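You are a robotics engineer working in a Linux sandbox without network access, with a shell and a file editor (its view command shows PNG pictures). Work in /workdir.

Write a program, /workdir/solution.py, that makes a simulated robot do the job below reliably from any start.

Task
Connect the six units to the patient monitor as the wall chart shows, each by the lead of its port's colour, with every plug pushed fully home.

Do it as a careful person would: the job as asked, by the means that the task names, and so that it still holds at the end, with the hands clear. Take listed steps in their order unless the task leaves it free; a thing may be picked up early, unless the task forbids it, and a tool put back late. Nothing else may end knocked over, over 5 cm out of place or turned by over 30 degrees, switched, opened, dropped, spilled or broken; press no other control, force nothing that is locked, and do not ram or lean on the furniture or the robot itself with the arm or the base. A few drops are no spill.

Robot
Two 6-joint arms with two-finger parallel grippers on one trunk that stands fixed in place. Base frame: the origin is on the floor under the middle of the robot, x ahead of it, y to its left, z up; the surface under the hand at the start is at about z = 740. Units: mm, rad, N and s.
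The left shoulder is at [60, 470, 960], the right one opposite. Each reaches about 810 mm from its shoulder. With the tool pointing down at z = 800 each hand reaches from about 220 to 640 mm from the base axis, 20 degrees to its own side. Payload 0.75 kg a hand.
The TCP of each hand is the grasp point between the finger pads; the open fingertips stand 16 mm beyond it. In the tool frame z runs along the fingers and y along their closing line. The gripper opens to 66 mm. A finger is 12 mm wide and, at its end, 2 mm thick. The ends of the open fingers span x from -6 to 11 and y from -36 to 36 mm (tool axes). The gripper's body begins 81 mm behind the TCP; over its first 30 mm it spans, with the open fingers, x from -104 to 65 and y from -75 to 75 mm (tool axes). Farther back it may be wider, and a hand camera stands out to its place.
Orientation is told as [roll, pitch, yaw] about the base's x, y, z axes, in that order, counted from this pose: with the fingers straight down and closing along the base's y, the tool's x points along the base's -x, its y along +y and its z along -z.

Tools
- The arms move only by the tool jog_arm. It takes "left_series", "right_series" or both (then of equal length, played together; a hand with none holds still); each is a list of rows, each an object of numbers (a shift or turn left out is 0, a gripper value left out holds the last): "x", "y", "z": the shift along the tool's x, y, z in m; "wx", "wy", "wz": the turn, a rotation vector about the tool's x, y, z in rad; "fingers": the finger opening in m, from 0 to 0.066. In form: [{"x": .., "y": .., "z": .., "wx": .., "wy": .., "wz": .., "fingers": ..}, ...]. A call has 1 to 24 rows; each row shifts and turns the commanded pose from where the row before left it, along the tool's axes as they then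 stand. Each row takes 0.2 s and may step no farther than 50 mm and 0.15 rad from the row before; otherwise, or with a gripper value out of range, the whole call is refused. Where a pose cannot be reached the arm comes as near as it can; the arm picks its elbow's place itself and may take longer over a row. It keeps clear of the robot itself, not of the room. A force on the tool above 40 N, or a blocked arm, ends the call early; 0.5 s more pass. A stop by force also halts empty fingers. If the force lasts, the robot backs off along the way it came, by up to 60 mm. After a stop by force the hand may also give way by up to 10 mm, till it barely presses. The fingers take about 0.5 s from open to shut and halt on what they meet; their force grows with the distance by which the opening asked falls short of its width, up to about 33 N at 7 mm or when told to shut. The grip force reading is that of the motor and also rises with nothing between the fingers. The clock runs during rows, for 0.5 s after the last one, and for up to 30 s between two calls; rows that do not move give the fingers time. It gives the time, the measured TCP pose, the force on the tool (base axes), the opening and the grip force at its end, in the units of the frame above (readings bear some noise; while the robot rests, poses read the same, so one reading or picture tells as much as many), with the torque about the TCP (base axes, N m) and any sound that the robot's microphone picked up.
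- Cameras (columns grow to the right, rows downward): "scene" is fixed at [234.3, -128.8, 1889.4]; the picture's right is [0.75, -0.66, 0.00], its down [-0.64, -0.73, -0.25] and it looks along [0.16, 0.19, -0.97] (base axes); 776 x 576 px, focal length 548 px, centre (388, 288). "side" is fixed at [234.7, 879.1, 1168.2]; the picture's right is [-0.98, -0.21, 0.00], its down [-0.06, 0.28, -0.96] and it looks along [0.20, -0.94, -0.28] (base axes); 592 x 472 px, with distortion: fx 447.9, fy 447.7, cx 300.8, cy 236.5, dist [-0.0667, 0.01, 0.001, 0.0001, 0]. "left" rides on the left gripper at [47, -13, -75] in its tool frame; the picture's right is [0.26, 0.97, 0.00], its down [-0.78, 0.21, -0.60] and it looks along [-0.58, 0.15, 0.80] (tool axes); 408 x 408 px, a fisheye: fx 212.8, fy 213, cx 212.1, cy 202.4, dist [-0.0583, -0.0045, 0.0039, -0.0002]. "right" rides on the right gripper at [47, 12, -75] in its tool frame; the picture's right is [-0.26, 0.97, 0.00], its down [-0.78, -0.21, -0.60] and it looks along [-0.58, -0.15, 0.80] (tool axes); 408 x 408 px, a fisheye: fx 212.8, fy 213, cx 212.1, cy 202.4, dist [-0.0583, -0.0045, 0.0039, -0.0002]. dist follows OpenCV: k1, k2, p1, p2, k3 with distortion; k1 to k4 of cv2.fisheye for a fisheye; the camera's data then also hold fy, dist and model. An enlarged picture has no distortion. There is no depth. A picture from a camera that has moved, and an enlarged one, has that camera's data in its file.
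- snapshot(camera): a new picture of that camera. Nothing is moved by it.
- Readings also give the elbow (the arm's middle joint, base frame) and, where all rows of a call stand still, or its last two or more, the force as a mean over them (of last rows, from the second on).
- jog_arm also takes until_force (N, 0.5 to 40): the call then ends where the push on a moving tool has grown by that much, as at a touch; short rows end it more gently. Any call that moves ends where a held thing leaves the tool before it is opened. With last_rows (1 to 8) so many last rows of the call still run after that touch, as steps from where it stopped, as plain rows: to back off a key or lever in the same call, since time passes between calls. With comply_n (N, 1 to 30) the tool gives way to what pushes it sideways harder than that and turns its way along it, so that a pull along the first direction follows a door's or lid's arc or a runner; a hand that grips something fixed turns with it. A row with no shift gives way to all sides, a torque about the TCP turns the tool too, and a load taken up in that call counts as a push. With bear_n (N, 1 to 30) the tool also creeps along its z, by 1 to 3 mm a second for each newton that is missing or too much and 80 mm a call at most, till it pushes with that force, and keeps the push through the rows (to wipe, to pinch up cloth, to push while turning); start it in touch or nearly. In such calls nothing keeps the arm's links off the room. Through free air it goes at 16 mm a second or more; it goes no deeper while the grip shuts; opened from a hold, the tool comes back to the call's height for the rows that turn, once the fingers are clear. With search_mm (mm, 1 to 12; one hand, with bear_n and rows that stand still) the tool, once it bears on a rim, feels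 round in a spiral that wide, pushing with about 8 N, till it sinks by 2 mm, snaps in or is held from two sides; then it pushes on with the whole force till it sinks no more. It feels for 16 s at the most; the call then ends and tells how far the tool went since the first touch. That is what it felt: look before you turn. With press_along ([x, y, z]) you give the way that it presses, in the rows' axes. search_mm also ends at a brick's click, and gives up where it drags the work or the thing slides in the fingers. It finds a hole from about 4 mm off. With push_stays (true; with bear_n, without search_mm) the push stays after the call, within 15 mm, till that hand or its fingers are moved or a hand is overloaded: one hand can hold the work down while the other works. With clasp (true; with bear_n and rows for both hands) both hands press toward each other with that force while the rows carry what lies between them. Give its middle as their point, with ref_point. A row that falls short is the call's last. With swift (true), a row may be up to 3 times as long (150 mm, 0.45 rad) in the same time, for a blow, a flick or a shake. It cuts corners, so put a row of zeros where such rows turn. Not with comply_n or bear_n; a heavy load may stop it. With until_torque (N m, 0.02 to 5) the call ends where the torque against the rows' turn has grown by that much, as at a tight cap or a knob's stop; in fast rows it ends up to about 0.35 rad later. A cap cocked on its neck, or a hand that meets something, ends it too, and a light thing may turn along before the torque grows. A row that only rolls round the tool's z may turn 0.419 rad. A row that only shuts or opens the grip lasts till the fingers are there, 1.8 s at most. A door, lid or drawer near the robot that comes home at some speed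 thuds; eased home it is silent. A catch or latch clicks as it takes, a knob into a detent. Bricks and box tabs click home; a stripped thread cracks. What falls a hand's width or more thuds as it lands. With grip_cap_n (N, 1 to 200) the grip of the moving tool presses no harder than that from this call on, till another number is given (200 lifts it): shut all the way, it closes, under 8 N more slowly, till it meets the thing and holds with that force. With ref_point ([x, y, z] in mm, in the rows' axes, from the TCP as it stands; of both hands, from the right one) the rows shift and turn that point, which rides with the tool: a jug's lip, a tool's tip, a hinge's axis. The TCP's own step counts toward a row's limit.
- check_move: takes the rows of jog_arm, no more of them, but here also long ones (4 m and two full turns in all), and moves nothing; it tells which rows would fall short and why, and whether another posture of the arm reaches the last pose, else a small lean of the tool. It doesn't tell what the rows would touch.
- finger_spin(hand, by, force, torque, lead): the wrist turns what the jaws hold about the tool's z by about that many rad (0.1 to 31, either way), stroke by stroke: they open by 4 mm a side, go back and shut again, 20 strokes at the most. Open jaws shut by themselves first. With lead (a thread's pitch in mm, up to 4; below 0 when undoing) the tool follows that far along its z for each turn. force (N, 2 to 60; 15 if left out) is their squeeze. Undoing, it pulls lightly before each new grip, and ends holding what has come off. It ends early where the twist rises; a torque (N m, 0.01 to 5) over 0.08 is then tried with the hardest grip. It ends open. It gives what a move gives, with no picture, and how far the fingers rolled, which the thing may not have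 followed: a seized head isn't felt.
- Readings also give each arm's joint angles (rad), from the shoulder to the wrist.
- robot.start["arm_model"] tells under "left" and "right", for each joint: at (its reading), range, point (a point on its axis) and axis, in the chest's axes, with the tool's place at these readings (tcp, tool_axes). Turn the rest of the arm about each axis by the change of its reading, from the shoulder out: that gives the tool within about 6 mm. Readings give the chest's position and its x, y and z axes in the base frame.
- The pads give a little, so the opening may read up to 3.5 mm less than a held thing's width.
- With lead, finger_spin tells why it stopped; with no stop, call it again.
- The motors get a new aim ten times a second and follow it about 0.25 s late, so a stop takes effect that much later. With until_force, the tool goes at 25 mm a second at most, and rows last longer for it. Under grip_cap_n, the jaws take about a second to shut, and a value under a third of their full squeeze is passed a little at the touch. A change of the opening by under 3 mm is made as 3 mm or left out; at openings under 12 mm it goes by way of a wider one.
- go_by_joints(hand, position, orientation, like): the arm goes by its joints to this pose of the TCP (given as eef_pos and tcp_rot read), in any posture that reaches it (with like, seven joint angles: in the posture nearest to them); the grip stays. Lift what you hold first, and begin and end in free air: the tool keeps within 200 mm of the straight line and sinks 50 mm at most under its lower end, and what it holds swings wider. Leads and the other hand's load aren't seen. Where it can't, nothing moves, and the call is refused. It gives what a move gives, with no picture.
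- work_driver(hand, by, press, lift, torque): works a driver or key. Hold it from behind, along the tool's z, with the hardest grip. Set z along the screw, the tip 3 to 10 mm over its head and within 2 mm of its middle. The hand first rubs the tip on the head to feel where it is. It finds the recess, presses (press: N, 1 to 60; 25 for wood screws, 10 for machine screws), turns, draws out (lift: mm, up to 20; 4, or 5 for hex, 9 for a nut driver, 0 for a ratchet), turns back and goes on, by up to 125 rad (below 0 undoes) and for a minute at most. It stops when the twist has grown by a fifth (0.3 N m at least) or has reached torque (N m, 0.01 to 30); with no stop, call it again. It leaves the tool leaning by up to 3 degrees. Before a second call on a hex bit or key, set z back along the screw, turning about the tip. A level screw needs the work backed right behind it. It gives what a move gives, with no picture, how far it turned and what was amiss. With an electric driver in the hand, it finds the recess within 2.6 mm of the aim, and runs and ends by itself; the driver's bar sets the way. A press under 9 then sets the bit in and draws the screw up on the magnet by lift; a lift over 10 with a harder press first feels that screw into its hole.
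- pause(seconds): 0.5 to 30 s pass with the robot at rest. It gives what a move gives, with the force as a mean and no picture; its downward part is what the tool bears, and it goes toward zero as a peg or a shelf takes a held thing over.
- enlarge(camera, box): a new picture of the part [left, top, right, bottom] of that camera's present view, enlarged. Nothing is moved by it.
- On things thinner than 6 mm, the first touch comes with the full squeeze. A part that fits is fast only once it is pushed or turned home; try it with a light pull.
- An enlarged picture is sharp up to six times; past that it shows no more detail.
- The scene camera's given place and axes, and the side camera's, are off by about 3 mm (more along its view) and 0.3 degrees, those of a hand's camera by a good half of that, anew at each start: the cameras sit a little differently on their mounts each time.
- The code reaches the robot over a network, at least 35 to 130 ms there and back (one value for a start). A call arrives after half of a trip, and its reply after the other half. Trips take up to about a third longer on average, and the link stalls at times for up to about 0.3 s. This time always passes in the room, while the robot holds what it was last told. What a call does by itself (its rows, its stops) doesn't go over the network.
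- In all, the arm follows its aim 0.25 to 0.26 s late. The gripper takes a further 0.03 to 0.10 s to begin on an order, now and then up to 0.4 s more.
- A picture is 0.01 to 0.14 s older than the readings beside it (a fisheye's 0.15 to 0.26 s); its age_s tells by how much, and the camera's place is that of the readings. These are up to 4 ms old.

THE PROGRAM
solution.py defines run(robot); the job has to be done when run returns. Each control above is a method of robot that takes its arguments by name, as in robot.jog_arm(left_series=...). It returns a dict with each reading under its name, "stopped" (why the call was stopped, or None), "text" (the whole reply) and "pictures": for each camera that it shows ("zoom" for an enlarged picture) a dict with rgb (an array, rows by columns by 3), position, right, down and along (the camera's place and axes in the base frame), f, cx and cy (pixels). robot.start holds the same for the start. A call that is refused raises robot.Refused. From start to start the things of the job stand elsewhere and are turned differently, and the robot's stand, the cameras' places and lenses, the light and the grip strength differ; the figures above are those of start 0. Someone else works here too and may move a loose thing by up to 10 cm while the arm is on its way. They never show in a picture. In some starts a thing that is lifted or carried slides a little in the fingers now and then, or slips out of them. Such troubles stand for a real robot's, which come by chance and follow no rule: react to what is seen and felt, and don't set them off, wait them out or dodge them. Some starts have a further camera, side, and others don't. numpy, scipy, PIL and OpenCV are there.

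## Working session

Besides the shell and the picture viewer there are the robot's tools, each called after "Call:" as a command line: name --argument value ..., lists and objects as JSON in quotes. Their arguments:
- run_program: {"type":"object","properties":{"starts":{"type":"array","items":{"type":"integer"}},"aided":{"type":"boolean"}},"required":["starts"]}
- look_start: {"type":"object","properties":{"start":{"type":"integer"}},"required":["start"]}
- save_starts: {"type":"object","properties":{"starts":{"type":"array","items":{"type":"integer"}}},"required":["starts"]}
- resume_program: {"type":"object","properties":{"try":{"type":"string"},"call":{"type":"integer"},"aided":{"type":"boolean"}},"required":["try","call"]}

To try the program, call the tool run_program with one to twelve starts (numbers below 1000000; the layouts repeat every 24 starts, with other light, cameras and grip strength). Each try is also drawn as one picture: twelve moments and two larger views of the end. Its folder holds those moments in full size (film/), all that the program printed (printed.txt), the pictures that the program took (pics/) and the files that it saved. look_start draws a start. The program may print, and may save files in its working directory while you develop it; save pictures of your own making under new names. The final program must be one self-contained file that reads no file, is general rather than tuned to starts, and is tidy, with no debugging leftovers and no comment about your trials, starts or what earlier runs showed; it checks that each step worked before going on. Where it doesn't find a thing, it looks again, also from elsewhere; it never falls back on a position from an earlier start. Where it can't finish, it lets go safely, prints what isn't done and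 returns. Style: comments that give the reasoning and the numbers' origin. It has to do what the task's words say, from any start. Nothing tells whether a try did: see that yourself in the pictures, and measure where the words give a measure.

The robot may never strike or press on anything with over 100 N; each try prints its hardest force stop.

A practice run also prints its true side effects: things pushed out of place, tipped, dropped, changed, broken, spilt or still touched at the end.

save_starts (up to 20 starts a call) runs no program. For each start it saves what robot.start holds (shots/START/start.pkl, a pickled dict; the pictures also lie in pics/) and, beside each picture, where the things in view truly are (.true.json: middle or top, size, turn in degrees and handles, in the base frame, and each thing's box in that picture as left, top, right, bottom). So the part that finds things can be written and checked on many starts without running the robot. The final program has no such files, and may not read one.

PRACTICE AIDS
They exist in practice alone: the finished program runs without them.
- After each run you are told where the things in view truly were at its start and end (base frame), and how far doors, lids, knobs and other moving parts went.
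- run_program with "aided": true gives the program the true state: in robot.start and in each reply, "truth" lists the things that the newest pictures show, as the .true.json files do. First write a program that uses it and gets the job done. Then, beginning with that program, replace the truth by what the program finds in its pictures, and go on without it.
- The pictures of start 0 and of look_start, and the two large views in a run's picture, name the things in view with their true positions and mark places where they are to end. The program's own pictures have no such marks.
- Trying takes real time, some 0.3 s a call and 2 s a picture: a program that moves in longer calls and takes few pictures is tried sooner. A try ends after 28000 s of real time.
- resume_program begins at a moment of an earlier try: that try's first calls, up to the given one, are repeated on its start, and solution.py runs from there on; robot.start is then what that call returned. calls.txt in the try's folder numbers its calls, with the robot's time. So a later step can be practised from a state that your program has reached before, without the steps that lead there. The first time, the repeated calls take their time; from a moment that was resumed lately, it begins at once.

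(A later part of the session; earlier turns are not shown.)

```bash
cd /workdir && cat src/m7_job.py | head -420
```

```text
from m6_ways import *

# ---------------------------------------------------------------- the job
USUAL_ORDER = 'orange', 'yellow', 'blue', 'red', 'black', 'green'  # on each side, from the units towards the robot
AIMS = ((0, 0), (0, 0), (0, 1.5), (0, -1.5))  # mm off the port's middle, try by try
# A tip that has found its hole slides in by 4 mm before its catch resists; the green one by 8, a jack by 12.
FOUND = {'yellow': 6., 'red': 2., 'blue': 2., 'green': 4., 'black': 2., 'orange': 6.}


class Askew(Trouble):
    """The plug sits in the fingers so that it cannot go on."""


def fuse(T, cov, fit):
    """The belief (T, cov) after a fit that started from it."""
    info, pull = fit.evidence()
    cov = np.linalg.inv(np.linalg.inv(cov) + info)
    return nudge(T, cov @ (pull + info @ offset(T, fit.pose))), cov


def close(A, B, shift, angle):
    d = offset(A, B)
    return norm(d[:3]) < shift and norm(d[3:]) < angle


def between_pads(held, opening):
    """The pads centre a plug and turn it along themselves. Shut to under 15 mm, they hold it by its broad faces."""
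    axis = held[:3, 0]
    held = frame(turn(np.cross(axis, unit(axis * [1, 0, 1]))) @ held[:3, :3], held[:3, 3] * [1, 0, 1])
    return held if opening > 15 else rolled(squared(held, 0), -np.copysign(np.pi / 2, off_pads(held)))


def crowded(view, plug):
    """Whether something lies where the fingertips shut on a plug: things have sharp edges, shadows have not."""
    P = apply(level(plug), lattice(np.r_[-9:8], np.r_[-21:-11, 12:22], [-4]).reshape(17, 2, 10, 3))
    light = np.log(view.sample(view.project(P), cv2.blur(view.rgb, (3, 3))) + 15)
    steps = np.hypot(light[2:, :, 1:-1] - light[:-2, :, 1:-1], light[1:-1, :, 2:] - light[1:-1, :, :-2]).max(-1)
    steps *= crosses_box(apply(inv(plug), view.eye), apply(inv(plug), P[1:-1, :, 1:-1]), [0, 0, 0], BODY + 2) > 1
    note('beside', np.sort(steps.ravel())[-10].round(2))  # DEV
    return (steps > .5).sum() >= 10


class Job(Leads):
    def __init__(self, robot):
        super().__init__(robot)
        self.task = None    # (colour, device) of the plug in hand
        self.target = None  # the pose of the plug that is being gone for
        self.proud = set()  # plugs that are in, but stand off their plates
        self.strayed = {}   # for each lead, whether it lay far from its own side when its turn came
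        self.tugs = collections.Counter()

    def insist(self, step, *arguments):
        return any(self.attempt(step, *arguments) for _ in range(3))

    def prepare(self):
        """Whether both arms could be calibrated on the monitor; the units are then looked for."""
        for arm in self.arms:
            self.insist(arm.command, PARK)
        if not all(self.insist(self.calibrate, arm) for arm in self.arms):
            return False
        for side in (-1, 1, -1, 1):
            self.attempt(self.find_units, side)
        self.colours = [colour for colour in COLOURS if colour in self.devices]
        save(self)  # DEV
        return True

    def back_up_devices(self):
        """Of the units on one side, those that stand farthest out go first, as they are in the way of the others."""
        for _ in range(2):
            if self.attempt(self.back_up_monitor):
                break
            self.attempt(self.find_device, 'blue', 'monitor')
        self.backed = self.devices['monitor']
        for colour in sorted(self.colours, key=lambda colour: (self.devices[colour][1, 3] * self.busy.side < 0,
                                                               -self.slack(colour))):
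            note('slack', colour, '%.0f' % self.slack(colour))  # DEV
            if self.slack(colour) > 8:
                self.attempt(self.back_up, colour)

    def find_leads(self):
        fits = {colour: [] for colour in COLOURS}
        for y in self.busy.side * np.array([440, 240, 0, -240, -440]):
            self.overlook(y)
            for colour in COLOURS:
                self.spot_plugs(colour, fits[colour])
        if self.runs_into_unit('black'):
            self.draped.add('black')

    def draw_off(self, colour):
        """A loop that lies on top of a unit hangs across its port, and would catch on its corner."""
        save(self)  # DEV
        self.locate(colour)
        plug, way = self.way_off(colour)
        note('ROUND', colour, 'off', eul(plug).round(), way.arm.hand, np.round(way.grip), eul(way.spot)[[0, 1, 5]].round())  # DEV
        self.task = colour, 'monitor'
        self.grasp(colour, self.hover(colour, plug, way), way)
        self.deliver(*self.task, way)
        self.attempt(self.locate, colour)

    def sort_leads(self):
        """Puts the leads in the order that disturbs the others least: a lead drags the plugs that lie in its loop, and
        its cable comes to hang over those that lie between it and its ports. One that was drawn off a unit lies on top.

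        Else the short leads go first, as they end up inside the arcs of the long ones; then the side whose arm is
        farther from the monitor, as its plugs may have to be laid out for the other arm.
        """
        def within(corners, other):
            return sum(ramp(depth_in(corners, T), -25, 0) for T in self.loose[other]) if corners else 0

        harm, far_side = {}, -np.sign(apply(self.bench, [-155, 0, 0])[1])
        for colour, other in itertools.permutations(self.colours, 2):
            length = 150 if colour in SHORT else 250  # of the lead, laid double
            loop = [apply(T, [x, 0, 0]) for T in self.loose[colour] for x in (0, -length)]
            below = other in self.draped and colour not in SHORT and self.side(colour) == self.side(other)
            harm[colour, other] = within(loop + self.arc(colour), other) + within(loop, other) + 1.5 * below
        note('harm', {a[:3] + '>' + b[:3]: round(float(h), 1) for (a, b), h in harm.items() if h})  # DEV
        usual = sorted(self.colours, key=lambda c: (c not in SHORT and self.side(c) != far_side, USUAL_ORDER.index(c)))
        self.colours = min(itertools.permutations(usual),
                           key=lambda order: round(sum(harm[pair] for pair in itertools.combinations(order, 2)), 1))
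        note('ORDER', self.colours)  # DEV

    def hover(self, colour, plug, way):
        """Goes over a plug and gives its pose as seen from there; a look from straight above cannot tell its roll."""
        self.travel(way.arm, way.q, opening=way.grip.opening(plug))
        fit = fit_loose(way.arm.view(plug[:3, 3], 40), colour, plug, self.behind_seats)
        note('standoff', fit.hits, '%.2f' % fit.share, eul(inv(plug) @ fit.pose).round(1), eul(fit.pose).round())  # DEV
        if fit.share < .5 or fit.hits < 45:
            raise Trouble(f'the {colour} plug is no longer where it was')
        return fit

    def grasp(self, colour, fit, way):
        arm, grip = way.arm, way.grip
        plug, cov = fuse(fit.pose, spread(3, 3, 2, .1, .1, .1), fit)
        if crowded(fit.view, plug):
            grip = grip._replace(clear=max(grip.clear, OVER_CABLE))
        arm.glide(shifted(grip.pose(plug, self.table), 14 * grip.leaning(plug)[:3, 2]), rest=2, fingers=grip.opening(plug))
        fit = Fit(arm.view(plug[:3, 3], 26), plug, cov + spread(.7, .7, .7, .015, .015, .015), plug_model(colour))
        note('near', fit.hits, '%.2f' % fit.share, eul(inv(plug) @ fit.pose).round(1), eul(fit.pose).round(1))  # DEV
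        self.shut_on(arm, colour, fit.pose if fit.share > .5 else plug, grip)
        self.loose[colour] = [T for T in self.loose[colour] if norm((T - plug)[:3, 3]) > 15]

    def reach_down(self, arm, tool):
        """Friction can take the hand 5 mm astray, so that a finger lands on the plug; it is then set down anew."""
        for _ in range(3):
            arm.creep(tool)
            short = arm.pose[2, 3] - tool[2, 3]
            if short < 5.5:
                return close(arm.pose, tool, 1.3, .03) or arm.creep(tool)
            arm.relax()
            arm.creep(raised(tool, short + 4))
        raise Trouble('something lies under the fingers')

    def shut_on(self, arm, colour, plug, grip):
        """The pads give by 1 to 1.4 mm; less means that a cable is pinched too, and the plug is taken higher up. A body
        that is taken over its corners may roll onto its faces."""
        self.reach_down(arm, grip.pose(plug, self.table))
        held = inv(arm.pose) @ plug
        arm.grip(0)
        note('shut', arm.opening, 'of %.1f' % grip.width, grip.clear)  # DEV
        if arm.opening > grip.width - .85 and grip.clear < OVER_CABLE:
            arm.grip(grip.width + 5)
            return self.shut_on(arm, colour, plug, grip._replace(clear=OVER_CABLE))
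        if not 11.5 < arm.opening < grip.width:
            raise Trouble(f'the fingers shut on {arm.opening:.0f} mm, not on the {colour} plug alone')
        arm.held = between_pads(held, arm.opening)

    def inspect(self, arm, colour):
        """Sees how the plug now sits in the fingers; gives whether that is much as it was."""
        view, before = arm.view(apply(arm.pose, arm.held[:3, 3]), 28), arm.held
        guess = between_pads(before, arm.opening)
        rolls = [0] if abs(np.sin(2 * off_pads(guess))) < .12 else np.radians([0, -12, 12, -24, 24, -36, 36])
        fit = max((fit_held(view, colour, rolled(guess, roll)) for roll in rolls), key=lambda fit: fit.share)
        note('in hand', fit.hits, '%.2f' % fit.share, eul(inv(arm.held) @ inv(view.tool) @ fit.pose).round(1), arm.opening)  # DEV
        if arm.opening < 11 or fit.share < .6:
            raise Trouble(f'the {colour} plug is not seen in the fingers')
        arm.held = inv(view.tool) @ fit.pose
        return close(before, arm.held, 3, .05)

    def carry(self, arm, colour, options):
        """Takes the first of the options for carry_path that is free, and gives the last pose of it. The plug never
        sits quite as planned, so the way may come 3 mm closer to things than the plan did."""
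        for option, leeway in itertools.product(options, (0, 3)):
            path = self.carry_path(arm, colour, arm.q, *option, leeway)
            if path:
                arm.swing(path, stride=30, rest=3)
                return option[2][-1]
        raise Askew(f'no free way for the {colour} plug')

    def let_go(self, arm):
        arm.relax()
        arm.grip(max(RELEASE_OPENING, min(arm.opening + 6, 40)))
        arm.held = None
        ways_out = [raised(along(arm.pose, 0, 0, -back), up) for back, up in ((25, 25), (45, 0), (0, 40))]
        free = self.free(arm, 0, [arm.q])
        arm.glide(max(ways_out, key=lambda T: bool(path := arm.follow(arm.q, [T])) and free(np.array(path)).all()), rest=2)

    def set_down(self, colour, name, way):
        """Sets a held plug on the way's spot. There it is let go, or the hand pivots on it: in a grip of 3 N it cannot
        spring away, yet the table keeps it level. If it has tipped up all the same, the hand would meet the monitor, so
        the fingers open just enough for it to drop flat."""
        arm = way.arm
        held, goal, onward = self.landing(colour, arm.held, way.spot)
        arm.glide(self.carry(arm, colour, [(held, goal, onward)]) @ inv(held), rest=2)
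        if not way.then:
            self.loose[colour].append(way.spot)
            return self.let_go(arm)
        plug = upright([*(arm.pose @ held)[:2, 3], self.table + BODY[2]], yaw_of(arm.pose @ held))
        tool = way.then.pose(plug, self.table)
        tool = shifted(tool, plug[:3, 0] * (apply(arm.pose - tool, PAD) @ plug[:3, 0]))
        arm.grip(0, 3)
        arm.glide(raised(tool, 2))
        self.reach_down(arm, tool)
        arm.held = between_pads(inv(arm.pose) @ plug, arm.opening)
        note('pivoted', arm.opening, arm.reply[arm.hand + '_gripper_force'], eul(inv(tool) @ arm.pose).round(1))  # DEV
        arm.grip(0)
        self.inspect(arm, colour)
        if name == 'monitor' and (arm.pose @ arm.held)[2, 0] > .06:
            note('RESEAT')  # DEV
            arm.grip(way.then.width + 4)
            self.shut_on(arm, colour, plug, way.then)

    def tug(self, colour):
        """Draws a plug that cannot be found or grasped onto the open table by its cable. One that is not seen at all
        is taken to lie beyond the stretch of cable that is farthest from the other end."""
        self.tugs[colour] += 1
        ends = self.seats(colour) + self.loose[colour] or [self.port(colour, colour)]
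        plug = self.target
        strands = self.strands(colour, (ends[-1] if plug is None else plug)[:3, 3])
        if plug is None and strands:
            last = max(strands, key=lambda T: norm((T - ends[0])[:3, 3]) - T[0, 3])
            plug = shifted(last, 50 * unit((last - ends[0])[:3, 3] * [1, 1, 0]))
        strand, way = self.way_by_cable(colour, self.floor() if plug is None else plug, strands)
        note('TUG', colour, eul(plug).round(), eul(strand).round(), way.arm.hand, np.round(way.grip), eul(way.spot).round())  # DEV
        arm, move = way.arm, (way.spot - strand)[:3, 3]
        self.travel(arm, way.q, opening=22)
        for height in (20, 8):
            middle = raised(strand, 2.5 - BODY[2])[:3, 3]
            seen = [apply(inv(strand), T[:3, 3]) for T in find_shapes(arm.view(middle, 35), CABLE_SHAPE, colour, middle, 40, self.hidden)
                    if abs(T[:3, 0] @ strand[:3, 0]) > .8]
            if seen:
                strand = along(strand, 0, min(seen, key=norm)[1])
            elif height == 20:
                raise Trouble(f'the {colour} cable is no longer where it was')
            arm.glide(raised(way.grip.pose(strand, self.table), height), rest=2)
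        self.reach_down(arm, raised(way.grip.pose(strand, self.table), -1.5))
        arm.grip(0)
        note('cable', arm.opening)  # DEV
        held, goal, onward = self.landing(colour, inv(arm.pose) @ strand, shifted(strand, move))
        arm.glide(raised(arm.pose, LIFT))
        arm.glide(raised(self.carry(arm, colour, [(held, goal, onward)]) @ inv(held), 6), rest=2)
        self.let_go(arm)

    def sight_port(self, arm, colour, name):
        def covered(view, P):
            T = inv(view.tool @ arm.held)
            return self.behind_seats(view, P) | (crosses_box(apply(T, view.eye), apply(T, P), [0, 0, 0], BODY + 1) < 1)
        for side, up in ((0, 0), (18, 10), (0, 25), (-36, 0)):  # plug, finger or cable may hide the plate
            if side or up:
                arm.glide(raised(along(arm.pose, 0, arm.side * side), up), rest=3)
            view = arm.view(self.port(colour, name)[:3, 3], 60 if name == 'monitor' else 40)
            if self.sight(view, colour, name, 30, covered):
                return
        raise Trouble(f'the {colour} port of the {label(name)} was not seen')

    def press(self, push, colour, name, daring=2):
        """Pushes a plug in, harder whenever it stalls, until it is home, the device gives way or the hand is about to
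        touch the monitor. Gives whether its tip found the hole. It snaps 2 mm before it is home."""
        # A unit that stands askew bears on the rail by one corner; a push towards that corner does not turn it, and
        # one that slants past its corners would swing it round. From 20 N on it would rear up, so it is held down.
        light = name != 'monitor'
        skew = self.skew(name) * light
        slant = -HALF_WIDTH / DEPTH * np.sign(skew) * ramp(abs(skew), .02, .06)
        most = min(36, push.strongest(HALF_WIDTH / DEPTH) + daring) if light else 36
        note('skew %.1f most %.0f' % (np.degrees(skew), most))  # DEV
        arm, force, length = push.arm, 2, 4
        monitor = [box(self.devices['monitor'], *MONITOR, 0)]
        while force < most and push.tip[0] < 100 and clearance(arm, arm.q, monitor, arm.opening)[0] > .5:
            last = arm.snapped
            try:  # the lead for the next step presses too, and the robot stops at a reading of 40 N
                made = push.step(length if norm(arm.force) < 28 else .5, force, slant, light * max(0, force - 14) / 4)
            except Trouble:
                break
            if last or norm(arm.force) > 37 or norm(push.tip[1:]) > 6 and push.tip[0] > FOUND[colour] + 2:
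                break
            if arm.snapped:
                length = 2
            elif made < 1.2 and force > 2 and push.tip[0] < FOUND[colour] + (force > 15):
                return False
            elif made < 1.5:
                force, length = force + (5 if force < 15 else 3), 1.5
            else:
                length = 4 if force < 12 else 1.5
        return arm.snapped or push.tip[0] > FOUND[colour]

    def leave(self, push, colour, name):
        """Lets go of a plug in its port; a tip that went deeper than it is long has slid the device."""
        self.devices[name] = along(self.devices[name], max(0, push.tip[0] - TIP[colour] - 1.5))
        self.home.add((colour, name))
        (self.proud.discard if push.arm.snapped else self.proud.add)((colour, name))
        self.let_go(push.arm)

    def plug_in(self, arm, colour, name):
        for aim in AIMS:
            for _ in range(3):
                seat = self.carry(arm, colour, self.approaches(arm, arm.held, colour, name))
                if self.inspect(arm, colour):
                    break
            else:
                raise Askew(f'the {colour} plug keeps slipping')
            self.sight_port(arm, colour, name)
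            save(self)  # DEV
            nose = along(for_port(colour, arm.held), BODY[0] + TIP[colour])
            push = Push(arm, nose, rolled(along(self.port(colour, name), 0, *aim), roll_of(seat)))
            push.line_up((GAP, 19, 14, 10, 6, 2))
            entered = self.press(push, colour, name)
            note('HOME' if arm.snapped else 'STUCK' if entered else 'MISSED', colour, name, push.tip.round(1), 'roll %.0f' % np.degrees(roll_of(seat)))  # DEV
            if entered:  # pulling back now would drag the device along
                self.leave(push, colour, name)
                return arm.snapped or self.check(colour, name)
            arm.view(apply(arm.pose, arm.held[:3, 3]), 40)  # DEV
            push.withdraw(GAP)
        raise Trouble(f'the {colour} plug did not go into the {label(name)}')

    def check(self, colour, name):
        """Looks whether a plug sits against its plate. One that has not snapped in, or stands off in two looks, is
        pushed again; one whose colour is missing in two looks is no longer counted."""
        key, gone, off, pushes = (colour, name), 0, 0, 0
        for look in range(10):
            view = self.find_device(colour, name, (0, 60, -60)[look % 3])
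            seat = along(self.port(colour, name), -BODY[0])
            fit = fit_seated(view, colour, seat)
            gap = -offset(seat, fit.pose)[0]
            body = view.cover(apply(fit.pose, lattice((-12, -9, -6, -3), (-5, 0, 5), [0])), colour, .75).mean()
            note('CHECK', colour, name, fit.hits, '%.2f' % fit.share, eul(inv(seat) @ fit.pose).round(1), '%.2f' % body)  # DEV
            if fit.share < .55:
                gone += body < .3
                if gone == 2:
                    return self.home.discard(key)
            elif gap < (1.9 if pushes else 1.4) and (pushes or key not in self.proud):  # at its catch: 2.3 mm or more
                return self.proud.discard(key)
            elif pushes == 5:
                return
            elif (off := off + 1) > 1 or key in self.proud:
                self.proud.add(key)
                self.push_again(colour, name, fit, pushes)
                off, pushes = 0, pushes + 1

    def square_up(self, push, name):
        """Swings a unit by its plug, about the corner that bears on the rail, until it stands flush."""
        skew = self.skew(name)
        corner, steps = along(self.devices[name], DEPTH, -HALF_WIDTH * np.sign(skew)), int(abs(skew) / .05) + 1
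        swing = corner @ upright([0, 0, 0], -skew / steps) @ inv(corner)
        for _ in range(steps):
            push.line, self.devices[name] = swing @ push.line, swing @ self.devices[name]
            push.step(.5, 7)
        push.step(.5, 12)
        push.line = along(push.line, 0, push.tip[1])
        note('SQUARED %.1f' % np.degrees(skew))  # DEV

    def push_again(self, colour, name, fit, count):
        """The arm whose shoulder is nearer the port's axis pushes straighter; at the monitor the arms take turns, as
        each cocks the plug its own way. A hand that cannot lean with a rolled plug takes it over its corners."""
        self.task, roll = (colour, name), np.degrees(roll_of(fit.pose))
        square = min((0, 90, -90), key=lambda across: abs(roll + across)) if colour in ROUND else 0
        grips = [Grip(tilt, False, square - share * (roll + square), OVER_CABLE)
                 for share in (0, .5, 1) for tilt in (45, 52)]
        arms = sorted(self.arms, key=lambda arm: abs(apply(inv(level(fit.pose)), SHOULDER[arm.hand])[1]),
                      reverse=name == 'monitor' and count % 2 == 1)
        ways = [way for arm in arms for way, _ in self.grasps(fit.pose, grips, [arm])]
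        if not ways:
            raise Trouble(f'the {colour} plug in the {label(name)} cannot be reached')
        arm, grip = ways[0].arm, ways[0].grip
        self.travel(arm, ways[0].q, opening=grip.opening(fit.pose))
        plug = Fit(arm.view(fit.pose[:3, 3], 35), fit.pose, spread(1.5, 1.5, 1.5, .05, .01, .01), plug_model(colour, True)).pose
        arm.glide(shifted(grip.pose(plug, self.table), 12 * grip.leaning(plug)[:3, 2]), rest=2)
        self.shut_on(arm, colour, plug, grip)
        nose = along(arm.held, BODY[0] + TIP[colour])
        tip = arm.pose @ nose
        push = Push(arm, nose, along(tip, -offset(self.port(colour, name), tip)[0]))
        if name != 'monitor' and abs(self.skew(name)) > .02 and push.strongest(HALF_WIDTH / DEPTH) < 40:
            self.square_up(push, name)
        self.press(push, colour, name, 2 + 3 * count)
        note('AGAIN', colour[:3] + '/' + name[:3], 'home' if arm.snapped else 'stuck')  # DEV
        self.leave(push, colour, name)

    def pairs(self, colour, plugs):
        """(plug, device) in the order to be tried. A lead lies as a U and ends as one, so the left plug belongs in
        the left port. The monitor comes first, unless the lead has strayed: either way the other plug then trails on
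        the side of its own port, and the two strands never cross. A long lead keeps to that order even with the wrong
        plug, or its other plug would end up under its own cable."""
        outward = np.mean([self.outward(colour, T) for T in plugs])
        strayed = self.strayed.setdefault(colour, outward < (20 if colour in SHORT else 190))
        names = [name for name in ('monitor', colour)[::-1 if strayed else 1] if (colour, name) not in self.home]
        if len(plugs) == 2:
            a, b = plugs
            lies_as_u = norm((a - b)[:3, 3]) < 100 and a[:3, 0] @ b[:3, 0] > 0
            a_is_left = np.cross((a + b)[:3, 0], (a - b)[:3, 3])[2] > 0 if lies_as_u else a[1, 3] > b[1, 3]
            plugs = [a, b] if a_is_left == (self.devices[names[0]][1, 3] > self.devices[names[1]][1, 3]) else [b, a]
        return list(zip(2 * plugs, names) if colour in SHORT else zip(plugs, 2 * names[:1]))

    def way_down(self, arm, colour, name, pivot):
        arguments = colour, arm.pose @ arm.held, name, [(Way(arm, None, None), arm.held, arm.q)]
        return pivot and self.way_by_pivot(*arguments) or self.way_by_release(*arguments)

    def lift(self, arm, colour, name, spot=None):
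        """Lifts a plug over the cables that hang from the ports; less, if none is in its way and it is either bound
        for a spot on the table or the first of a short lead."""
        line = np.linspace(arm.pose, self.port(colour, name) if spot is None else spot, 30)
        crosses = any(depth_in(arc, T) > -10 for arc in self.arcs() for T in line)
        low = spot is not None or colour in SHORT and not self.seats(colour)
        arm.glide(raised(arm.pose, LIFT if low and not crosses else PORT_HEIGHT + 5))

    def deliver(self, colour, name, way):
        """Takes a plug that has just been grasped along its way. One that the cable twists in the fingers is set down
        and gripped anew."""
        arm = way.arm
        self.lift(arm, colour, name, way.spot)
        for _ in range(3):
            try:
                if way.spot is not None:
```

```bash
cd /workdir && sed -n 420,560p src/m7_job.py
```

```text
                if way.spot is not None:
                    self.set_down(colour, name, way)
                    if not way.then:
                        return
                    self.lift(arm, colour, name)
                return self.plug_in(arm, colour, name)
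            except Askew:  # pivoting mends neither a slide nor a grip by the wrong faces
                way = self.way_down(arm, colour, name, apply(inv(arm.held), PAD)[0] < 4 and arm.opening > 15)
                note('ASKEW', way and eul(way.spot).round())  # DEV
                if not way:
                    break
        raise Trouble(f'the {colour} plug sits askew in the fingers')

    def connect(self, colour):
        """Takes one of a lead's plugs to its port; or, where it cannot go there as it lies, to a better spot."""
        self.target = None
        if not self.attempt(self.settle, colour, colour) and (colour, colour) not in self.home:
            raise Trouble(f'the {colour} unit is not ready for its plug')
        pairs = self.pairs(colour, self.locate(colour))
        self.target = pairs[0][0]
        if self.under_cables(self.target[:3, 3], 15) and self.tugs[colour] < 2:  # the hand would lift that cable too
            return self.tug(colour)
        # A long lead that has strayed was dragged by its loop, and may still be hooked round another. Taking one plug
        # 440 mm out draws the other through.
        hooked = self.strayed[colour] and colour not in SHORT and not self.seats(colour)
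        for plug, name in pairs:
            self.task = colour, name
            for _ in range(3):
                self.target = plug
                way = (hooked and not on_side(colour, plug) and self.way_by_pivot(colour, plug, name, beyond=440)
                       or self.way(colour, plug, name))
                if not way:
                    break
                note('WAY' if way.spot is None else 'ROUND', colour, name, eul(plug).round(), way.arm.hand, np.round(way.grip), '' if way.spot is None else eul(way.spot)[[0, 1, 5]].round(), 'pivot' * bool(way.then))  # DEV
                fit = self.hover(colour, plug, way)
                if close(plug, fit.pose, 10, .17):
                    self.grasp(colour, fit, way)
                    return self.deliver(colour, name, way)
                plug = fit.pose
        self.target = pairs[0][0]
        raise Trouble(f'the {colour} plug lies out of reach')

    def recover(self):
        """Frees the hand after trouble: a plug that is still held is laid on the open table."""
        arm = self.busy or self.arms[0]
        arm.relax()
        if arm.held is not None and arm.opening > 11:
            colour, name = self.task
            tip = apply(inv(self.port(colour, name)) @ arm.pose @ arm.held, [BODY[0] + TIP[colour], 0, 0])
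            if tip[0] > FOUND[colour] + 2 and norm(tip[1:]) < 8:
                self.home.add(self.task)
                self.proud.add(self.task)
                self.let_go(arm)
                return self.check(colour, name)
            arm.grip(0)
            way = self.way_down(arm, colour, name, False) or next((
                Way(arm, None, None, spot) for spot, _ in self.spots(colour, arm.pose @ arm.held, name)
                if self.carry_path(arm, colour, arm.q, *self.landing(colour, arm.held, spot), 3)), None)
            if way:
                return self.set_down(colour, name, way)
        if arm.pose[2, 3] < self.table + 60 or arm.opening < 20:
            self.let_go(arm)

    def attempt(self, step, *arguments):
        """Whether a step went through; if not, the hand is freed."""
        try:
            step(*arguments)
            return True
        except Trouble as trouble:
            trouble_seen(self, trouble)  # DEV
        for _ in range(3):
            try:
                self.recover()
                break
            except Trouble as further:
                note('FURTHER', further)  # DEV
        return False

    def take_stock(self, colour):
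        """A lead that does not go straight in may have dragged others, and with them what they are plugged into."""
        for other in sorted(self.colours, key=lambda other: -self.busy.side * self.devices[other][1, 3]):
            if (other, other) in self.home and other != colour:
                self.attempt(self.find_device, other, other)
        self.attempt(self.settle, colour, 'monitor')

    def connect_lead(self, colour):
        """Two troubles in a row mean that the plug lies badly, so it is then drawn elsewhere by its cable."""
        troubles = 0
        for _ in range(9):
            before = len(self.seats(colour))
            if before == 2:
                return
            save(self)  # DEV
            troubles = 0 if self.attempt(self.connect, colour) else troubles + 1
            if troubles >= 2 and len(self.seats(colour)) < 2:
                save(self)  # DEV
                self.attempt(self.tug, colour)
            if troubles or len(self.seats(colour)) == before and self.home:
                self.take_stock(colour)

    def connect_all(self):
        """A lead may catch on one that is in already, so at the end every plug is looked at once more."""
        for _ in range(3):
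            for colour in self.colours:
                self.connect_lead(colour)
            save(self)  # DEV
            self.attempt(self.settle, 'blue', 'monitor')
            for key in sorted(self.home, key=lambda key: -self.busy.side * self.port(*key)[1, 3]):
                self.attempt(self.check, *key)
            if len(self.home - self.proud) == 2 * len(self.colours):
                return

    def finish(self):
        for arm in sorted(self.arms, key=lambda arm: arm is not self.busy):
            if arm.held is not None:
                self.attempt(self.let_go, arm)
            self.insist(self.travel, arm, PARK)
        for colour in COLOURS:
            for name in ('monitor', colour):
                if (colour, name) not in self.home - self.proud:
                    print(f'Not done: the {colour} lead is not home in the {label(name)}.')


def run(robot):
    job = Job(robot)
    if job.prepare():
        job.insist(job.find_leads)
        for colour in sorted(job.draped.intersection(job.colours)):
            job.insist(job.draw_off, colour)
        job.back_up_devices()
        job.sort_leads()
        job.connect_all()
    job.finish()
```

```bash
cd /workdir && cat src/m6_ways.py | head -250
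```

```text
from m5_scene import *

# ---------------------------------------------------------------- finding plugs, and ways to move them
RELEASE_OPENING = 28.  # clear of the neighbours on the monitor, 36 mm away
STANDOFF = 55.         # from this high over a plug the camera sees it clear of the fingers
LIFT = 18.             # clears other plugs; lifted higher, a short lead would draw its other plug in under the held one
OVER_CABLE = 5.        # fingertips this high pass over a lying cable
HIGH_GRIP = 6.5        # a plug rides up by about 3 mm when the hand pivots on it
PAD = np.array([5., 0, 8])  # the middle of what the pads touch of a plug, in the tool frame
GAP = 25.              # between tip and device while the port is sighted
# The middle of a carry: mm away from the devices, mm up, and the share of the turn that is made by then.
DETOURS = (0, 0, .3), (0, 0, .5), (45, 5, .5), (45, 5, .9), (45, 5, .1), (0, 70, .5), (100, 30, .5)
# q: the posture over the plug; spot: where to set it down on the way, if at all; then: the grip that takes it on from
# there, unless it is let go.
Way = collections.namedtuple('Way', 'arm grip q spot then', defaults=(None, None))


def fingertips(opening):
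    return lattice((0, 10), (-opening / 2 - 2, opening / 2 + 2), [15.5])


def underside(plug):
    return plug[2, 3] - np.abs(plug[2, :3]) @ (BODY - 2) - 2


class Grip(collections.namedtuple('Grip', 'tilt flipped across clear')):
    """The hand leans back by tilt degrees, towards the cable or (flipped) the tip, and is rolled against the plug by
    across degrees. The fingertips stay clear mm over the table."""

    @property
    def width(self):
        return 2 * (np.abs(turn([np.radians(self.across), 0, 0])[1]) @ (BODY - 2) + 2)

    def leaning(self, plug):
        return rolled(plug, np.radians(self.across))

    def opening(self, plug):
        """With more than 6 mm to spare on each side, the fingers would gather up cables. A hand that leans aside opens
        less, as its lower finger meets the table, and one that has to stay over a cable slips in closely."""
        return self.width + (7 if self.clear >= OVER_CABLE else 12 if abs(self.leaning(plug)[2, 1]) < .12 else 9)

    def pose(self, plug, table):
        """The middle of the pads on the middle of the body, as far down on it as the table allows."""
        leaning, tips = self.leaning(plug), fingertips(self.opening(plug))
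        R = Rotation.from_euler('yz', [-self.tilt, 180 * self.flipped], degrees=True).as_matrix() @ DOWN
        tool = leaning @ frame(R, [-.8 - (R @ PAD)[0], 0, 1 - BODY[2] - (tips @ R.T)[:, 2].min()])
        lean = abs(leaning[2, 1])  # the lower finger rises as it shuts, and the upper one must not pass over the plug
        lowest = min(table, underside(plug)) + min(self.clear, max(1.5, 9 - 16 * lean)) - 4.5 * lean
        return shifted(tool, max(0, lowest - apply(tool, tips)[:, 2].min()) * leaning[:3, 2] / leaning[2, 2])


def on_side(colour, plug):
    """Whether a keyed plug lies so that it can only be taken by its broad faces, in which grip it fits no port."""
    return colour not in ROUND and abs(np.degrees(roll_of(plug))) >= 60


def acrosses(colour, plug):
    """How to roll the hand against a plug: square to it if the hand then leans by 30 degrees at most, else over its
    corners."""
    roll = np.degrees(roll_of(plug))
    square = [across for across in (0, 90, -90) if abs(roll + across) <= 30]
    if square and (abs(roll + square[0]) < 12 or on_side(colour, plug)):
        return square
    return square + [np.clip(roll, -most, most) - roll for most in ([0] if colour in ROUND else (30, 15, 0))
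                     if most < abs(roll)]


def plugging_grips(colour, plug, name):
    """The hand stands 104 mm out towards the tall monitor, so it must lean back by 43 degrees there; from 48 degrees
    on its camera would touch the table. The units are low and allow a steeper hand."""
    return [Grip(tilt, False, across, 1) for across in acrosses(colour, plug)
            for tilt in ([45] if name == 'monitor' else (45, 35, 25))]


def shifting_grips(colour, plug):
    """Any grip will do for laying a plug elsewhere. Those that lean aside reach plugs close to the robot's stand."""
    first = acrosses(colour, plug)[0]
    leans = ([(tilt, across) for across in acrosses(colour, plug) for tilt in (20, 0, 45, -25)]
             + [(tilt, first + side * more) for more in (12, 20, 28) for side in (-1, 1) for tilt in (0, 30)])
    return [Grip(tilt, flipped, across, HIGH_GRIP) for tilt, across in leans for flipped in (False, True)
            if abs(np.degrees(roll_of(plug)) + across) < 33]


def off_pads(held):
    """How far the hand is rolled against a plug that it holds."""
    pads = held[1, :3] * np.sign(np.cross(held[1, :3], -held[2, :3])[0])  # the way round that leaves the hand on top
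    return np.arctan2(pads[2], pads[1])


def squared(held, most):
    """A held plug's frame, rolled towards the pads until it is at most so many rad off them."""
    return rolled(held, off_pads(held) - np.clip(off_pads(held), -most, most))


def for_port(colour, held):
    return squared(held, 0 if colour in ROUND else np.pi)


def plug_points(colour):
    return np.array([[BODY[0] + TIP[colour], 0, 0], [BODY[0], 9, -7], [BODY[0], -9, -7], [-BODY[0] - RELIEF, 0, -3]])


def depth_in(corners, T):
    """How far a place lies within the outline of some points, seen from above; below 0 outside."""
    return cv2.pointPolygonTest(cv2.convexHull(np.float32(corners)[:, :2].copy()), T[:2, 3].tolist(), True)


def swung(T, angle):
    return [T @ upright([0, 0, 0], side * angle) for side in (-1, 1)]


class Leads(Bench):
    """What is known of the plugs, and the ways in which they can be moved."""

    def __init__(self, robot):
        super().__init__(robot)
        self.survey = None  # the latest whole picture of the table
        self.loose = {colour: [] for colour in COLOURS}  # each lead's loose plugs, as last seen

    def floor(self):
        """The bench's frame, at the height of a lying plug's middle."""
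        return upright([*self.bench[:2, 3], self.table + BODY[2]], yaw_of(self.bench))

    def side(self, colour):
        return np.sign(self.devices[colour][1, 3] - self.bench[1, 3])

    def outward(self, colour, T):
        """How far a place lies from the monitor's middle, towards the side of a lead's unit."""
        return self.side(colour) * apply(inv(self.bench), T[:3, 3])[1]

    def heading(self, colour, plug):
        """How far a plug is turned from the ports. A lead starts out pointing to its unit's side, so a plug that points
        at the robot is taken to have come round by that side; turned on instead of back, it would twist its lead."""
        return self.side(colour) + wrap(yaw_of(plug) - yaw_of(self.bench) - self.side(colour))

    def arc(self, colour):
        """The corners of the area over which a connected lead hangs."""
        return [apply(self.port(colour, name), [x, 0, 0]) for name in (colour, 'monitor') for x in (0, -130)]

    def arcs(self):
        return [self.arc(colour) for colour in self.colours if len(self.seats(colour)) == 2]

    def under_cables(self, P, width):
        """Whether points lie under the cable of a plug that is in: it stands out straight, in the air, for 110 mm."""
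        return np.any([np.zeros(P.shape[:-1])] + [(np.abs(apply(inv(along(T, -40)), P)) < [55, width, 99]).all(-1)
                                                  for T in self.seats()], 0)

    def off_table(self, view, P):
        """Points that cannot show a loose plug: behind a device or a plug that is in, beyond the devices, past the
        table's ends, or under the robot's stand."""
        x, y, _ = np.moveaxis(apply(inv(self.floor()), P), -1, 0)
        return (self.hidden(view, P) | self.behind_seats(view, P) | (x > 40) | (np.abs(y) > 538)
                | (crosses_box(apply(STAND[0], view.eye), apply(STAND[0], P), [0, 0, 0], STAND[1]) < 1))

    def overlook(self, y, back=150):
        """Takes a whole picture from so far back of the ports; the steeper it is, the nearer to the robot it sees."""
        target = apply(self.floor(), [-60, np.clip(y, -450, 450), 0])
        self.survey = self.face(target, [-back - 30, -40, 300], [-back + 30, 40, 360]).view()

    def spot_plugs(self, colour, fits):
        """Adds to fits the plugs that the survey hints at and an enlargement bears out, and takes the best of them
        for the lead's loose plugs. Gives how many of these are still missing or in doubt."""
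        def sure():
            return [fit.pose for fit in fits if fit.share > .84]

        def new(T, others, gap):
            return len(others) < wanted and all(norm((T - other)[:2, 3]) > gap for other in others)

        wanted = 2 - len(self.seats(colour))
        middle = apply(self.floor(), [-190, apply(inv(self.floor()), self.survey.eye)[1], 0])
        for hint in find_shapes(self.survey, PLUG_SHAPE, colour, middle, 300, self.off_table):
            if new(hint, sure(), 25):
                view = self.busy.view(hint[:3, 3], 75)
                for guess in find_shapes(view, PLUG_SHAPE, colour, hint[:3, 3], 105, self.off_table)[:3]:
                    if new(guess, sure(), 15):
                        fit = fit_loose(view, colour, guess, self.off_table)
                        note('  fit', colour, fit.hits, '%.2f' % fit.share, eul(fit.pose).round().astype(int).tolist())  # DEV
                        if fit.share > .55 and fit.hits > 55 and new(fit.pose, sure(), 15):
                            fits.append(fit)
        plugs = []
        for fit in sorted(fits, key=lambda fit: -fit.share):
            plugs += [fit.pose] * new(fit.pose, plugs, 15)
        self.loose[colour] = plugs or self.loose[colour]
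        return wanted - len(sure())

    def locate(self, colour):
        """The lead's loose plugs; they are looked for where they were last seen, then all along the table."""
        floor, fits = self.floor(), []
        expected = np.mean([(inv(floor) @ T)[1, 3] for T in self.loose[colour] or [self.devices[colour]]])
        elsewhere = sorted((-420, -250, -80, 80, 250, 420), key=lambda y: abs(y - expected))
        for count, y in enumerate(2 * [expected] + elsewhere):
            self.overlook(y, (150, 60)[count % 2])
            if not self.spot_plugs(colour, fits) or count >= 2 and any(fit.share > .84 for fit in fits):
                break
        if not fits:
            raise Trouble(f'no loose {colour} plug was found')
        return self.loose[colour]

    def grasps(self, plug, grips, arms):
        """(way, the plug in the tool frame) wherever the open hand can go down on the plug."""
        plug = raised(plug, max(0, self.table - underside(plug)))
        for grip, arm in itertools.product(grips, arms):
            tool = grip.pose(plug, self.table)
            for q in arm.postures(tool):
                free = self.free(arm, 0, opening=grip.opening(plug))
                path = abs(q[4]) > .15 and free(q[None])[0] and arm.follow(q, [raised(tool, STANDOFF)])
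                if path and free(np.array(path)).all():
                    yield Way(arm, grip, path[-1]), inv(tool) @ plug

    def overhang(self, colour, plug):
        """How far a loose lead's loop, 150 mm behind its plug, would hang over the table's front edge, which runs
        280 mm or more before the monitor. From there it would pull the other plug down."""
        return max(0, -280 - apply(inv(self.floor()) @ plug, [-150, 0, 0])[0]) * (not self.seats(colour))

    def carry_path(self, arm, colour, q, held, goal, onward, leeway=0.):
        """Postures that take a held plug level and low to goal, from where it can go on to onward; or None.

        A lead's first plug, if it is bound for a unit and points that way, goes along the table before it turns in, so
        that its cable is not drawn across the second plug. No detour takes that one farther from the first than the two
        ends of its way do.
        """
        ends = arm.postures(onward[-1] @ inv(held))
        room = self.free(arm, 0, opening=RELEASE_OPENING, leeway=leeway)
        if not ends or not room(np.array(ends)).any():
            return None
        start, floor = forward(arm.hand, q) @ held, self.floor()
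        angle, points = self.heading(colour, goal) - self.heading(colour, start), apply(held, plug_points(colour))
        angles = [angle] * int(abs(angle) < 4.5) + [angle - 2 * np.pi * np.sign(angle)] * int(abs(angle) > 3.3)
        middle = (start + goal)[:3, 3] / 2
        detours = [(middle - away * floor[:3, 0] + [0, 0, up], share) for away, up, share in DETOURS]
        (x, y, _), (_, y_goal, _) = apply(inv(floor), np.array([start, goal])[:, :3, 3])
        if not self.seats(colour) and abs(y_goal) > MONITOR[1][1] and (y_goal - y) * (start[:3, 0] @ floor[:3, 1]) > 40:
            detours[:0] = [(apply(floor, [min(x + nearer, -80), y_goal, LIFT + 5]), share)
                           for share in (.4, .15, .8) for nearer in (30, 0, 70)]
        vias = []
        for angle in angles:
            vias += sorted((upright(point, yaw_of(start) + share * angle) for point, share in detours
                            if max(share, 1 - share) * abs(angle) < 3), key=lambda via: self.overhang(colour, via))
        for via in vias:
            if any(norm(via[:3, 3] - T[:3, 3]) > max(180, *norm(np.array([start, goal])[:, :3, 3] - T[:3, 3])) + 10
                   for T in self.seats(colour)):
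                continue
            path = arm.follow(q, [via @ inv(held), goal @ inv(held)])
            rest = path and arm.follow(path[-1], [T @ inv(held) for T in onward])
            if (rest and min(abs(q[4]) for q in rest) > (.12 if leeway else .2) and room(np.array(rest)).all()
                    and self.free(arm, 15, [q, path[-1]], 2 * BODY[1], points, leeway)(np.array(path)).all()):
                return path

    def approaches(self, arm, held, colour, name):
        """For carry_path: the plug's pose for the look at a port, and its poses from there until it is in. For the
```

```bash
cd /workdir && sed -n 250,440p src/m6_ways.py
```

```text
        """For carry_path: the plug's pose for the look at a port, and its poses from there until it is in. For the
        look it is held so high that the camera sees the plate below it, and a little aside, as its cable is.
        With a round tip, the hand may lean towards its shoulder, and so reach 100 mm farther across."""
        held = for_port(colour, held)
        reach, eye = BODY[0] + TIP[colour], apply(inv(held), arm.mount[:3, 3])
        rise = PLATE[1] / 2 + 5 + BODY[2] + (eye[2] + BODY[2]) * (BODY[0] + reach + GAP) / max(40, -eye[0] - BODY[0])
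        for roll in np.radians((0, 15, 30, 45) if colour in ROUND else [0]):
            port = rolled(self.port(colour, name), -arm.side * roll)
            yield (held, along(port, -reach - GAP, -6 * np.sign(eye[1]), min(rise, 95)),
                   [along(port, -reach - GAP), along(port, -BODY[0])])

    def landing(self, colour, held, spot):
        """For carry_path: the poses that set a plug down on a spot, with plug and fingertips just off the table.
        A keyed plug that is held by its broad faces is leant over, as it falls flat from 36 degrees on."""
        carried = squared(held, .4 if abs(off_pads(held)) < 1 else 0 if colour in ROUND else .8)
        tool = spot @ inv(carried)
        lowest = min(underside(tool @ held), apply(tool, fingertips(RELEASE_OPENING))[:, 2].min())
        spot = raised(spot, self.table + 1.5 - lowest)
        return carried, raised(spot, LIFT), [spot]

    def ways_in(self, colour, plug, name, arms, leans=2):
        """(cost, way) for the ways that take a plug to a port in one go."""
        for way, held in self.grasps(plug, plugging_grips(colour, plug, name), arms):
            for lean, approach in zip(range(leans), self.approaches(way.arm, held, colour, name)):
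                path = self.carry_path(way.arm, colour, way.q, *approach)
                if path:
                    # Short ways are best, a square grip, and a well bent wrist at both ends, where it must be exact.
                    yield (np.abs(np.diff([way.q] + path, axis=0)).sum() + 15 * max(0, .45 - abs(way.q[4]))
                           + 25 * max(0, .45 - abs(path[-1][4])) - .05 * way.grip.tilt + 2 * (way.q[4] < 0) + 3 * lean
                           + 5 * acrosses(colour, plug).index(way.grip.across)), way
                    break

    def spots(self, colour, plug, name):
        """Places on the open table for a plug, bare and near ones first; with each, where the plug would come to rest
        if it were let go, or None if it would spring round.

        A lead is a springy U. It turns its plug by 0.3 degrees for each mm that the plug is moved aside, or back along
        the U, until it trails behind it. It takes back nearly all of any other turn, and a quarter of the way.
        """
        floor, port, heading = self.floor(), self.port(colour, name)[:3, 3], self.heading(colour, plug)
        x, y, _ = np.clip(apply(inv(floor), plug[:3, 3]), [-230, -480, 0], [-40, 480, 0])
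        spots = [floor @ upright([x + dx, y + dy, 0], heading + yaw)
                 for dx, dy, yaw in lattice(np.r_[-150:121:30], np.r_[-570:571:30], np.radians(np.r_[-180:180:20]))
                 if -231 < x + dx < -39 and abs(y + dy) < 481 and abs(wrap(heading + yaw)) < 2]
        for seat in self.seats(colour):  # the lead is known to span its two ports, and to reach to where it is
            span = max(190, norm(seat[:3, 3] - port), norm((seat - plug)[:3, 3]) + 5)
            spots = [T for T in spots if norm((T - seat)[:3, 3]) < span]
        moves = np.array([(T - plug)[:3, 3] * [1, 1, 0] for T in spots])
        ahead, aside, _ = (moves @ level(plug)[:3, :3]).T
        natural = .005 * (aside + np.minimum(ahead, 0) * np.sign(heading) * (not self.seats(colour)))
        trailing = np.arctan2(aside * np.sign(natural), ahead) % (2 * np.pi) + .01
        natural = trailing * np.tanh(natural / trailing)
        strains = wrap(np.array([yaw_of(T) for T in spots]) - yaw_of(floor)) - heading - natural
        zones = np.array([apply(T, lattice(np.r_[-25:36:3], np.r_[-21:22:3], [-3])) for T in spots])
        vacated = (np.abs(apply(inv(along(level(plug), -15)), zones)) < [35, 14, 99]).all(-1)
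        costs = (2500 * (self.survey.clutter(zones, colour) * ~vacated).mean(1) + .6 * norm(moves) + 70 * np.abs(strains)
                 + .3 * norm(plug[:3, 3] + moves - port) + [4 * self.overhang(colour, T) for T in spots])
        costs += 300 * self.under_cables(plug[:3, 3] + moves, 25)
        for arc in self.arcs():
            costs += 200 * ramp(np.array([depth_in(arc, T) for T in spots]), -15, 25)
        for twin in self.loose[colour]:
            beside = (twin - plug)[:3, 3] * [1, 1, 0]
            if norm(beside) > 15:  # neither onto the other plug, nor across its strand
                costs += 10 * np.maximum(0, 42 - norm(moves - beside))
                costs += 2 * np.maximum(0, moves @ unit(beside)) * (norm(beside) < 90)
        kept = 1 - np.minimum(.25, 55 / (norm(moves) + 1))
        rests = [upright(plug[:3, 3] + share * move, yaw_of(plug) + share * angle + .15 * strain)
                 if abs(strain) < .45 else None for share, move, angle, strain in zip(kept, moves, natural, strains)]
        return [(spots[i], rests[i]) for i in np.argsort(costs)]

    def holds(self, plug, grips, arms):
        """(way, the plug in the tool frame, the posture with the plug just lifted) for each arm's best grips."""
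        grasps = [grasp for arm in arms for grasp in itertools.islice(self.grasps(plug, grips, [arm]), 8)]
        return [(way, held, nearest(way.arm.hand, raised(forward(way.arm.hand, way.q), LIFT - STANDOFF), way.q))
                for way, held in sorted(grasps, key=lambda grasp: grips.index(grasp[0].grip))]

    def way_to(self, colour, holds, spot):
        """The first of the holds by which the spot can be reached, or None."""
        return next((way._replace(spot=spot) for way, held, lifted in holds
                     if self.carry_path(way.arm, colour, lifted, *self.landing(colour, held, spot))), None)

    def takers(self, colour, name):
        """The arms that can put a plug into a port."""
        plug = self.floor()
        squares = [inv(grip.pose(plug, self.table)) @ plug for grip in plugging_grips(colour, plug, name)]
        return [arm for arm in self.arms if any(
            self.carry_path(arm, colour, q, held, goal, onward) for square in squares
            for held, goal, onward in itertools.islice(self.approaches(arm, square, colour, name), 2)
            for q in arm.postures(goal @ inv(held)))]

    def way_by_pivot(self, colour, plug, name, holds=None, beyond=-np.inf):
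        """A way to a spot where the hand pivots on the plug into a grip that takes it to its port; or None. The spot
        lies at least beyond mm out on the lead's side."""
        takers = self.takers(colour, name)
        holds = holds or self.holds(plug, [grip for grip in shifting_grips(colour, plug) if not grip.flipped], takers)
        takers = [arm for arm in takers if any(way.arm is arm for way, _, _ in holds)]
        for spot in [T for T, _ in self.spots(colour, plug, name) if self.outward(colour, T) > beyond] if takers else ():
            arms = [arm for arm in takers if all(any(self.ways_in(colour, T, name, [arm])) for T in swung(spot, .06))]
            onward = sorted(self.ways_in(colour, spot, name, arms), key=lambda option: option[0])
            for way, held, lifted in holds if onward else ():
                path = self.carry_path(way.arm, colour, lifted, *self.landing(colour, held, spot))
                for _, then in onward if path else ():
                    pivot = then.arm is way.arm and way.arm.follow(
                        path[-1], [then.grip.pose(spot, self.table), forward(way.arm.hand, then.q)])
                    if (pivot and norm(pivot[-1] - then.q) < .1 and min(abs(q[4]) for q in pivot) > .15
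                            and self.free(way.arm, 0, opening=RELEASE_OPENING)(np.array(pivot)).all()):
                        return way._replace(spot=spot, then=then.grip)
        return None

    def way_by_release(self, colour, plug, name, holds=None):
        """A way to a spot where the plug is let go, and where an arm that reaches its port can take it even if it swings
        by 25 degrees; or None. An arm that could grip it already, and yet found no way, is the last choice."""
        takers, least = self.takers(colour, name), 0
        if not holds:
            holds, least = self.holds(plug, shifting_grips(colour, plug), self.arms), 40
            takers = [arm for arm in takers if all(way.arm is not arm or way.grip.flipped for way, _, _ in holds)] or takers
        grips = [Grip(tilt, False, 0, HIGH_GRIP) for tilt in (20, 0, 45)]
        for spot, rest in self.spots(colour, plug, name) if holds else ():
            if (rest is not None and norm((spot - plug)[:2, 3]) >= least
                    and all(any(self.grasps(T, grips, takers)) for T in swung(rest, .44) + [rest, spot])
                    and (way := self.way_to(colour, holds, spot))):
                return way
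        return None

    def way(self, colour, plug, name):
        """The way that disturbs the lead least: straight in, else with a new grip on the way, else with the hand
        leaning far over, else by letting the plug go where a hand can take it better."""
        def way_in(leans):
            return min(self.ways_in(colour, plug, name, self.arms, leans), key=lambda option: option[0], default=[None])[-1]
        return (not on_side(colour, plug) and (way_in(2) or self.way_by_pivot(colour, plug, name) or way_in(4))
                or self.way_by_release(colour, plug, name))

    def runs_into_unit(self, colour):
        """Whether a lead's plugs point so that its loop must lie on top of a unit."""
        points = np.reshape([apply(T, lattice(np.r_[-40:-191:-10], [0], [0])) for T in self.loose[colour]], (-1, 3))
        return any((np.abs(apply(inv(along(self.devices[name], 70)), points))[:, :2] < [40, HALF_WIDTH + 10]).all(1).any()
                   for name in self.colours)

    def way_off(self, colour):
        """(plug, way) that draws a loop off a unit: a plug goes towards the robot and turns along the table."""
        plugs = sorted(self.loose[colour], key=lambda T: T[:3, 3] @ self.bench[:3, 0])
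        for gain, plug in itertools.product((100, 70, 40), plugs):
            holds = self.holds(plug, shifting_grips(colour, plug), self.arms)
            for spot, _ in self.spots(colour, plug, colour):
                x, y, _ = (spot - plug)[:3, 3] @ self.bench[:3, :3]
                if (x < -gain and abs(y) < 65 and abs(self.heading(colour, spot)) < 1.6
                        and (way := self.way_to(colour, holds, spot))):
                    return plug, way
        raise Trouble(f'the {colour} lead cannot be drawn off the unit that it lies on')

    def strands(self, colour, point):
        """Poses along the stretches of a lead's cable that lie on bare table within some 250 mm of a point."""
        floor, strands = raised(self.floor(), 2.5 - BODY[2]), []
        y = np.clip(apply(inv(floor), point)[1], -330, 330)
        for dy in (0, -170, 170):
            self.overlook(y + dy)
            for middle in apply(floor, lattice((-90, -250), [y + dy], [0])):
                view = self.busy.view(middle, 90)
                strands += [raised(T, BODY[2] - 2.5) for T in find_shapes(view, CABLE_SHAPE, colour, middle, 105, self.off_table)
                            if view.clutter(apply(T, lattice(np.r_[-12:13:3], np.r_[-15:-5:2, 7:16:2], [0]))).mean() < .2]
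        self.overlook(y)
        return strands

    def way_by_cable(self, colour, plug, strands):
        """(strand, way) to draw a plug onto the open table by its cable; a cable can pull it, but hardly push it."""
        floor, seats = self.floor(), self.seats(colour)
        moves = lattice(np.r_[-120:241:20], np.r_[-160:161:20], [0]) @ floor[:3, :3].T
        x, y, _ = apply(inv(floor), plug[:3, 3] + moves).T
        zones = moves[:, None] + apply(level(plug), lattice(np.r_[-36:37:4], np.r_[-36:37:4], [-3]))
        costs = (1500 * self.survey.clutter(zones, colour).mean(1) + .3 * norm(moves) + 9 * np.maximum(0, 60 - norm(moves))
                 + 3 * np.maximum(0, np.abs(x + 135) - 35) + 3 * np.maximum(0, np.abs(y) - 400)
                 + 300 * self.under_cables(plug[:3, 3] + moves, 30) + self.rng.uniform(0, 60, len(moves)))
        for strand in sorted(strands, key=lambda T: norm((T - along(plug, -55))[:2, 3]))[:25]:
            holds = self.holds(strand, [grip._replace(clear=1.5) for grip in shifting_grips(colour, strand)], self.arms)
            pushes = np.maximum(0, moves @ unit((plug - strand)[:3, 3]))
            for move in moves[np.argsort(costs + 2 * pushes)[:40 * bool(holds)]]:
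                spot = shifted(strand, move)
                if (all(norm((spot - T)[:3, 3]) < max(120, norm((strand - T)[:3, 3]) + 5) for T in seats)
                        and (way := self.way_to(colour, holds, spot))):
                    return strand, way
        raise Trouble(f'the {colour} lead cannot be taken by its cable')
```

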